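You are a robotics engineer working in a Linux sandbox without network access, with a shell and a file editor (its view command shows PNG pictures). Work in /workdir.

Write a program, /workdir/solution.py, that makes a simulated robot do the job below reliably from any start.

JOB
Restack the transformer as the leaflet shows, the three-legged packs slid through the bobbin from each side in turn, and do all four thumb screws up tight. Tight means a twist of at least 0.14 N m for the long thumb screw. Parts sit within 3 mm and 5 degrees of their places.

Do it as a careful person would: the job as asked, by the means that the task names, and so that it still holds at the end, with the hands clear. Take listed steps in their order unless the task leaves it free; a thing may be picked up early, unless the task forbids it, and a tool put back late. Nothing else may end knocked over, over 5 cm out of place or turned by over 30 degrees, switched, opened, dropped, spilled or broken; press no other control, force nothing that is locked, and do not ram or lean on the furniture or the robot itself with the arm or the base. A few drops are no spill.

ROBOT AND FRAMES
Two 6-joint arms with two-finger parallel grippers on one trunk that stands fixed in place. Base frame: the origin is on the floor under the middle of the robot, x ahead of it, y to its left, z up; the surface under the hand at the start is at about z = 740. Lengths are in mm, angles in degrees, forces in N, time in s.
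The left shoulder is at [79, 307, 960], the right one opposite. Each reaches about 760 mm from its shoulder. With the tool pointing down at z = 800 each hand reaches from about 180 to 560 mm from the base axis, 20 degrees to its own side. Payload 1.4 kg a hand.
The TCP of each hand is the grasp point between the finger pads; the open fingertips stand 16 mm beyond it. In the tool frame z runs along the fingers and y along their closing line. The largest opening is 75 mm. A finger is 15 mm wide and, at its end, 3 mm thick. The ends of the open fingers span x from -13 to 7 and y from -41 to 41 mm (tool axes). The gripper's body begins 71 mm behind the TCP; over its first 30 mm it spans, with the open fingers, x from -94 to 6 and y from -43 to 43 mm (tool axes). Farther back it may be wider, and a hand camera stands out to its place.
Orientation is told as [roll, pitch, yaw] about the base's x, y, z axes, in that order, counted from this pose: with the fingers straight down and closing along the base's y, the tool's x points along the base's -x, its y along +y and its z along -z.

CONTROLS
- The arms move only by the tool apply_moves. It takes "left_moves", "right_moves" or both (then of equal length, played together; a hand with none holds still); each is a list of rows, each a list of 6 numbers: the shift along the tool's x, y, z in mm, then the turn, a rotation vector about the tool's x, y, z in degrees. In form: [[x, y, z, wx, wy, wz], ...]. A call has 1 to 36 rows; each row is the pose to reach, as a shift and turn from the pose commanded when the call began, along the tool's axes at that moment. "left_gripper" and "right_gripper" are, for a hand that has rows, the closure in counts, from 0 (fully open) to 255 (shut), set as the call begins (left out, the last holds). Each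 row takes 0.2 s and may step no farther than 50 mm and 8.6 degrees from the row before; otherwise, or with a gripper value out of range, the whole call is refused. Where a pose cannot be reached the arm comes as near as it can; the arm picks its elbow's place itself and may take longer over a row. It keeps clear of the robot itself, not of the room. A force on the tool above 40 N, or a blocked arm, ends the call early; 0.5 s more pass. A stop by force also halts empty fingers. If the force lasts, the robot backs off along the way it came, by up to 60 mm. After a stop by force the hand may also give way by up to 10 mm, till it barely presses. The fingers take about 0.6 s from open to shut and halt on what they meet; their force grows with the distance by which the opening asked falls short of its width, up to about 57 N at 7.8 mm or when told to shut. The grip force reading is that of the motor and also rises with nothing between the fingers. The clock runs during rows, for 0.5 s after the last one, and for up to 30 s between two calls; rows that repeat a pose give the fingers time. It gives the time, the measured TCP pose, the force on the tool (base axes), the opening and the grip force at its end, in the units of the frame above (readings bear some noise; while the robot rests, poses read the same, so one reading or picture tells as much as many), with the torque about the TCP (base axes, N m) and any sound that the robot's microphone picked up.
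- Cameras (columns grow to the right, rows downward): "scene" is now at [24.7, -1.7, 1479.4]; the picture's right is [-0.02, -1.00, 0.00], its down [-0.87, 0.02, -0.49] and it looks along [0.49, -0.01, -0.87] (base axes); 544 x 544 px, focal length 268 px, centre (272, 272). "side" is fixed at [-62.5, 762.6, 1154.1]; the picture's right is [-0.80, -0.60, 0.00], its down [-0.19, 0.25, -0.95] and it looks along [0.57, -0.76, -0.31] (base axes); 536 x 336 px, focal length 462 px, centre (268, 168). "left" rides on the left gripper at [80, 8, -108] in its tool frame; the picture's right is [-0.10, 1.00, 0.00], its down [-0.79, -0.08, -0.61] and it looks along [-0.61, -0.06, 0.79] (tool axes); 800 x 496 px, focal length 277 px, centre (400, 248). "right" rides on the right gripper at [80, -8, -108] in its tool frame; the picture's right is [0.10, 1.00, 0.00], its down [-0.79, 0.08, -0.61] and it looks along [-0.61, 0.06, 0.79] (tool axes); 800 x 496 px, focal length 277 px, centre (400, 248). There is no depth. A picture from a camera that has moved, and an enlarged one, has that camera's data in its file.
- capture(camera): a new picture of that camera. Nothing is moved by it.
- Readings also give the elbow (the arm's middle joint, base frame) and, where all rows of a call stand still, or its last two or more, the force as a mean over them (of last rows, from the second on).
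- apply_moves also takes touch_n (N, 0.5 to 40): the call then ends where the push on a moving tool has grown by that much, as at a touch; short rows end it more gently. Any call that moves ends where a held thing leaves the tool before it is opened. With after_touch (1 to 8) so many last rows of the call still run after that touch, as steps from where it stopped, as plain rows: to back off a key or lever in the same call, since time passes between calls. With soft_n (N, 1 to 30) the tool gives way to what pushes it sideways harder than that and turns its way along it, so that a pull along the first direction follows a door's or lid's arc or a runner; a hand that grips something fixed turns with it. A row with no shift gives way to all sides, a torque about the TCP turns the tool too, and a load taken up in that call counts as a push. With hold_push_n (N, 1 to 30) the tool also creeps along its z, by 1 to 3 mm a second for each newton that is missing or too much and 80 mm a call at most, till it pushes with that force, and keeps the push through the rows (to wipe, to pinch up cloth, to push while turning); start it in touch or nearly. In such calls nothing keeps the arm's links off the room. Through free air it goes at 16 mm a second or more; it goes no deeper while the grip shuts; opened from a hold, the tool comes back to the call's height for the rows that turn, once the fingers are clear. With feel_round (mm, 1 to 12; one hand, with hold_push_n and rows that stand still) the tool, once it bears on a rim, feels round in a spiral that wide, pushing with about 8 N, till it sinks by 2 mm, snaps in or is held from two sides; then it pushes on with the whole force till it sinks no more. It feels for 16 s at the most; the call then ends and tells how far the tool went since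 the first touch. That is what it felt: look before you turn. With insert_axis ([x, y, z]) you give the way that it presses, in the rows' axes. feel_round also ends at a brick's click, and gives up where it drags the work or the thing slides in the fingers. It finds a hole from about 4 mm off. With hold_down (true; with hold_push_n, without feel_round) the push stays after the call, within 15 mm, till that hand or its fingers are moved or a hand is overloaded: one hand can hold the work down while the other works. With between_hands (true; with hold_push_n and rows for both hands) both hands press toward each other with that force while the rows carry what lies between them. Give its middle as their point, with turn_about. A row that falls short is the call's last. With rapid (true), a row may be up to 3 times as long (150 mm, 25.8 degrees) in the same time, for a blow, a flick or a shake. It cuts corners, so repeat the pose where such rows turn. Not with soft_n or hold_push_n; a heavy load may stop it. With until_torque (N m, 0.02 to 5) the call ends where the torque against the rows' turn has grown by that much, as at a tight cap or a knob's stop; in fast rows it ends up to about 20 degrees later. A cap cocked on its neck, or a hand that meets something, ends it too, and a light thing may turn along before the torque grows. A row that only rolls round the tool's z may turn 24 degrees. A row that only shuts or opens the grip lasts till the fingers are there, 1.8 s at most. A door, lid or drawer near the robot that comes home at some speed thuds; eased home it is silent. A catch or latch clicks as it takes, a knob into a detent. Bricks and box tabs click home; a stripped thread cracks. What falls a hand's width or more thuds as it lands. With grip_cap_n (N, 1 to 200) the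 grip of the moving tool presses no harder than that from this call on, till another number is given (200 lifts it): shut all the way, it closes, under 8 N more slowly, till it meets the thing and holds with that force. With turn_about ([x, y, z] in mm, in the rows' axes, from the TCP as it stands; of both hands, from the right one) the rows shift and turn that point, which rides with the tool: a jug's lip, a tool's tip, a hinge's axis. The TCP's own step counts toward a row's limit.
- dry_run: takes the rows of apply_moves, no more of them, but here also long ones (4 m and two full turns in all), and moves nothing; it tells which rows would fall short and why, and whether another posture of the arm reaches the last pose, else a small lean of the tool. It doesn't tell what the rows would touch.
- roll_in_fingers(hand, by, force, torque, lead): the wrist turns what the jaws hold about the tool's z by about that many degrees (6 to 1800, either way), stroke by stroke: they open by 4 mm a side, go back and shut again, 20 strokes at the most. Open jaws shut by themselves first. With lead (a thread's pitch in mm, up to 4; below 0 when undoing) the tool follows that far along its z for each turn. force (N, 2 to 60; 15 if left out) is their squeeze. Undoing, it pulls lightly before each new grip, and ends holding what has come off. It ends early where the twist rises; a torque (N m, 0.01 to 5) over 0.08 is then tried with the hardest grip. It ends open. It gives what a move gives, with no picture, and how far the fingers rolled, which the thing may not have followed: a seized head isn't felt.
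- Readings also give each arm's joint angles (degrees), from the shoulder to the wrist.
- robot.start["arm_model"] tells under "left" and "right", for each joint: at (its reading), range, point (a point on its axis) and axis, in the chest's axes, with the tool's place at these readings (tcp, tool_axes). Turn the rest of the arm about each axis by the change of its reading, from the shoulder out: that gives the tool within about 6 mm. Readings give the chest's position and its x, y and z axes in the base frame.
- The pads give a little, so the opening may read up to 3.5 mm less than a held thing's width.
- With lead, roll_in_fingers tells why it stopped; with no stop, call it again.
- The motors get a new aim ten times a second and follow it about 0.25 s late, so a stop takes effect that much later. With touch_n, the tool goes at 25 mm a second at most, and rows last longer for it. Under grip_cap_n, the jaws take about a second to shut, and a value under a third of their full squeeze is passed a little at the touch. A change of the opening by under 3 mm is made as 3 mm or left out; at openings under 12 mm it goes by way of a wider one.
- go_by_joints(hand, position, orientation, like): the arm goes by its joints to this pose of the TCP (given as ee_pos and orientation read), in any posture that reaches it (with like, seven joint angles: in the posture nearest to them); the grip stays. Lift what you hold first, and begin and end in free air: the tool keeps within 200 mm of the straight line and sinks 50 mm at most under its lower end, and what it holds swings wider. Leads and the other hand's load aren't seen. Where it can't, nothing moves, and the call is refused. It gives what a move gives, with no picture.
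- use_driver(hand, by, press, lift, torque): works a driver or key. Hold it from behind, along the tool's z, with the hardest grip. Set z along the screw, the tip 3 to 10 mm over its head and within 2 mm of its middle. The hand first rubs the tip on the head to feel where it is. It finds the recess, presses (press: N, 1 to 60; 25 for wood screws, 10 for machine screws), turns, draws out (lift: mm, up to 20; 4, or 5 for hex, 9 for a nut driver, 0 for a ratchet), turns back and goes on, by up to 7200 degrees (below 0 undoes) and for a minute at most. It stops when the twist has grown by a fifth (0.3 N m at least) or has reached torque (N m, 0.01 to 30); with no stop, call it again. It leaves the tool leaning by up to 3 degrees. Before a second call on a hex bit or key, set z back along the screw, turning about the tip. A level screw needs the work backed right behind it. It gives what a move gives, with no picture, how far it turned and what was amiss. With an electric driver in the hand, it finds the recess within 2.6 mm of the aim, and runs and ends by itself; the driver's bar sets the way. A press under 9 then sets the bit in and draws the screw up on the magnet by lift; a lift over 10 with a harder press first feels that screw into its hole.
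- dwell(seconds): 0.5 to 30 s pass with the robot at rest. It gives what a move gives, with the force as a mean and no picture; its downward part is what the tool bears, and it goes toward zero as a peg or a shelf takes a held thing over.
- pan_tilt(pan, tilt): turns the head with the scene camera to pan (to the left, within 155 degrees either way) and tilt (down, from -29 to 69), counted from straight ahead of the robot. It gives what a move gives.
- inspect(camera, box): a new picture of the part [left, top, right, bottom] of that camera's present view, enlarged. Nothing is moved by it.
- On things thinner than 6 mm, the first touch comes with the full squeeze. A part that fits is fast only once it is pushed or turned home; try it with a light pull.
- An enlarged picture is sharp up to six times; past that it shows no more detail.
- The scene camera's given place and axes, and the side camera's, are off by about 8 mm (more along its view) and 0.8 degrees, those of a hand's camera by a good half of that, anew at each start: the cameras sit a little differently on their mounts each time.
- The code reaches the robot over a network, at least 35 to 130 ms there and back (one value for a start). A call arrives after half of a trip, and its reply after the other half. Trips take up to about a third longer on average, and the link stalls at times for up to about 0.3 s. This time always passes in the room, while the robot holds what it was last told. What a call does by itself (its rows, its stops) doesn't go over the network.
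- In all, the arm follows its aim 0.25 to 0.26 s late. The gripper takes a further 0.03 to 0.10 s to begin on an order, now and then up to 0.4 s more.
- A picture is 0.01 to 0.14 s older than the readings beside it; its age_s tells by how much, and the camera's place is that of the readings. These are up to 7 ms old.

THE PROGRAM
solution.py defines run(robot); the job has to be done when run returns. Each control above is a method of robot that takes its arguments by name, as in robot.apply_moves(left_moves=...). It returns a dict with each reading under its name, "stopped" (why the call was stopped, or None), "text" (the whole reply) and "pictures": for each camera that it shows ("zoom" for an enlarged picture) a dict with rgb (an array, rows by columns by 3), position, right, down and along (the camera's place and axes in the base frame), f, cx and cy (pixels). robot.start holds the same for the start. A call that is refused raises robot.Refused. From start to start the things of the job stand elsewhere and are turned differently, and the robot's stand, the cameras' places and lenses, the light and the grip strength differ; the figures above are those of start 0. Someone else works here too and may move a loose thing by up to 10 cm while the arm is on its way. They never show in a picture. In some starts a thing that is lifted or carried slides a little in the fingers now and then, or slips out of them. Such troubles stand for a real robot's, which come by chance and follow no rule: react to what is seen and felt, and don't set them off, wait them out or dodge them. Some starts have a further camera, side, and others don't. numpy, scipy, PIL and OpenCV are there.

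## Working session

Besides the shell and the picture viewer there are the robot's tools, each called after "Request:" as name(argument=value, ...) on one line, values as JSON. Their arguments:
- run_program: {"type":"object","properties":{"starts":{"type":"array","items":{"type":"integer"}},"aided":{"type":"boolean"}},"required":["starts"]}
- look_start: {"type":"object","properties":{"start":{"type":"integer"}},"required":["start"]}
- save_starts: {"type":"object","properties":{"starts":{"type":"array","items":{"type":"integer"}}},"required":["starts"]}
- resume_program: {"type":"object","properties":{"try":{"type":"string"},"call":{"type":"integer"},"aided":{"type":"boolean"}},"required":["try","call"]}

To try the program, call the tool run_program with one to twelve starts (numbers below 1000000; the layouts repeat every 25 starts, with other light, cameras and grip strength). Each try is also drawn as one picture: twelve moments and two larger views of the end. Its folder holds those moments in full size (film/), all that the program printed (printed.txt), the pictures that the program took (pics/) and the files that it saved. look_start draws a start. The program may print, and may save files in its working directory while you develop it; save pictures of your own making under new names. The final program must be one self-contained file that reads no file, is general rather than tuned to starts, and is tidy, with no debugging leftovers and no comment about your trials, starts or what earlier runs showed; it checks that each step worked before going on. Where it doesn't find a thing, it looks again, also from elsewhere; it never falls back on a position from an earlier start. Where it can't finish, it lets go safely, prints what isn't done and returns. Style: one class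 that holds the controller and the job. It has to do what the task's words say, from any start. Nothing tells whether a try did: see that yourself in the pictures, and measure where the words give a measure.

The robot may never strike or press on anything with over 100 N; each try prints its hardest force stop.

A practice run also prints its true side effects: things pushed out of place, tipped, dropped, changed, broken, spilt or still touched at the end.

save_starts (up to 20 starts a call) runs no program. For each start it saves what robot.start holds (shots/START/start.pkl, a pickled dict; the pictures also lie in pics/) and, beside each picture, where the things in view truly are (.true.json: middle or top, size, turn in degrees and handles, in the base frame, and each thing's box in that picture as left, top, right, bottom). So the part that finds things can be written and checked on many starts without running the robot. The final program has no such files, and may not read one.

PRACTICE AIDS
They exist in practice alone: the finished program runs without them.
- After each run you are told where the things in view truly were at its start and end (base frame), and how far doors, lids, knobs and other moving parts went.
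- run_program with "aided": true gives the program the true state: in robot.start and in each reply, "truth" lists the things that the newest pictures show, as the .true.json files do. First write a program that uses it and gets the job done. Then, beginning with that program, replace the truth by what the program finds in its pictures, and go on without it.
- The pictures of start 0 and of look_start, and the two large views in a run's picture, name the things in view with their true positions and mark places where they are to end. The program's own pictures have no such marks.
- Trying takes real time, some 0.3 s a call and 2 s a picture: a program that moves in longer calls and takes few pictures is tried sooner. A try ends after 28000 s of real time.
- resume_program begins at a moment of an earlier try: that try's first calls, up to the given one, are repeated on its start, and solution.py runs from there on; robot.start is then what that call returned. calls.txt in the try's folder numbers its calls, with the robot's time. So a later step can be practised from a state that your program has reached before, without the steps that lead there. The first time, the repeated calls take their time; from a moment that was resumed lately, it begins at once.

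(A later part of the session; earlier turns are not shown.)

View /workdir/tmp/f308.png

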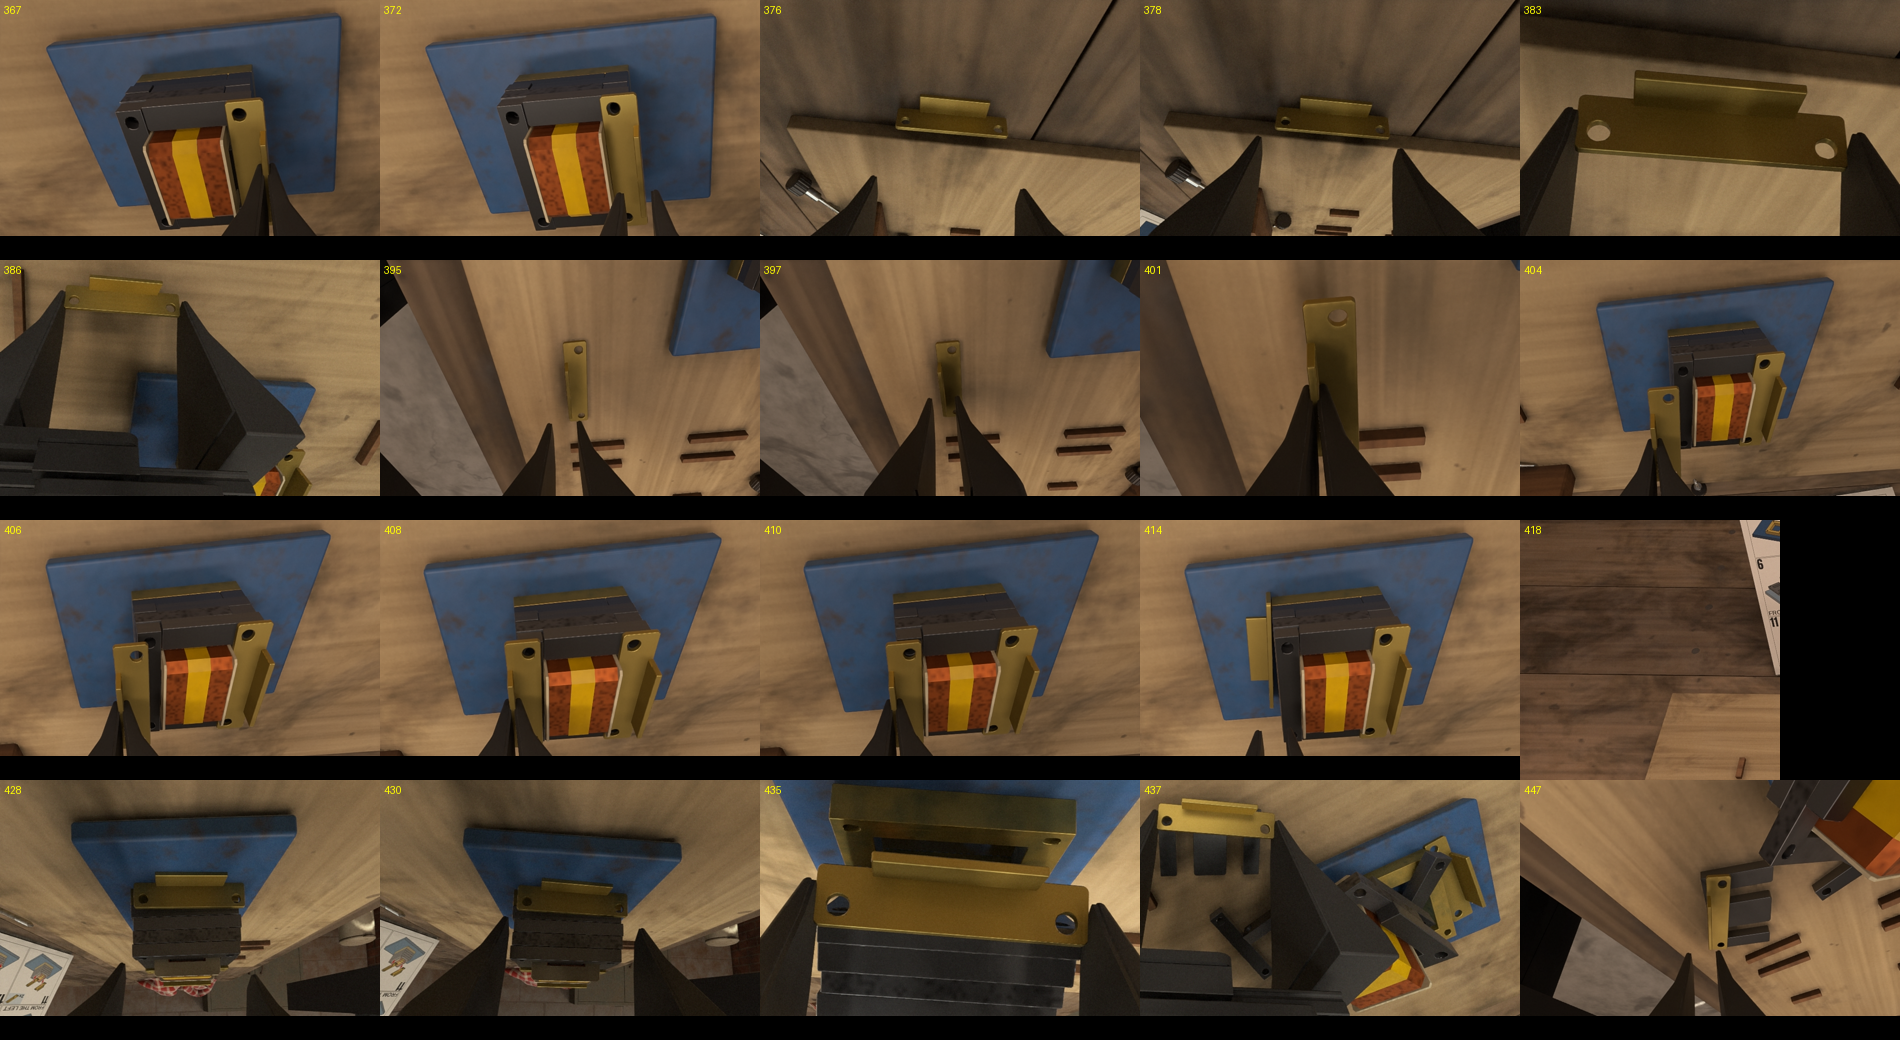

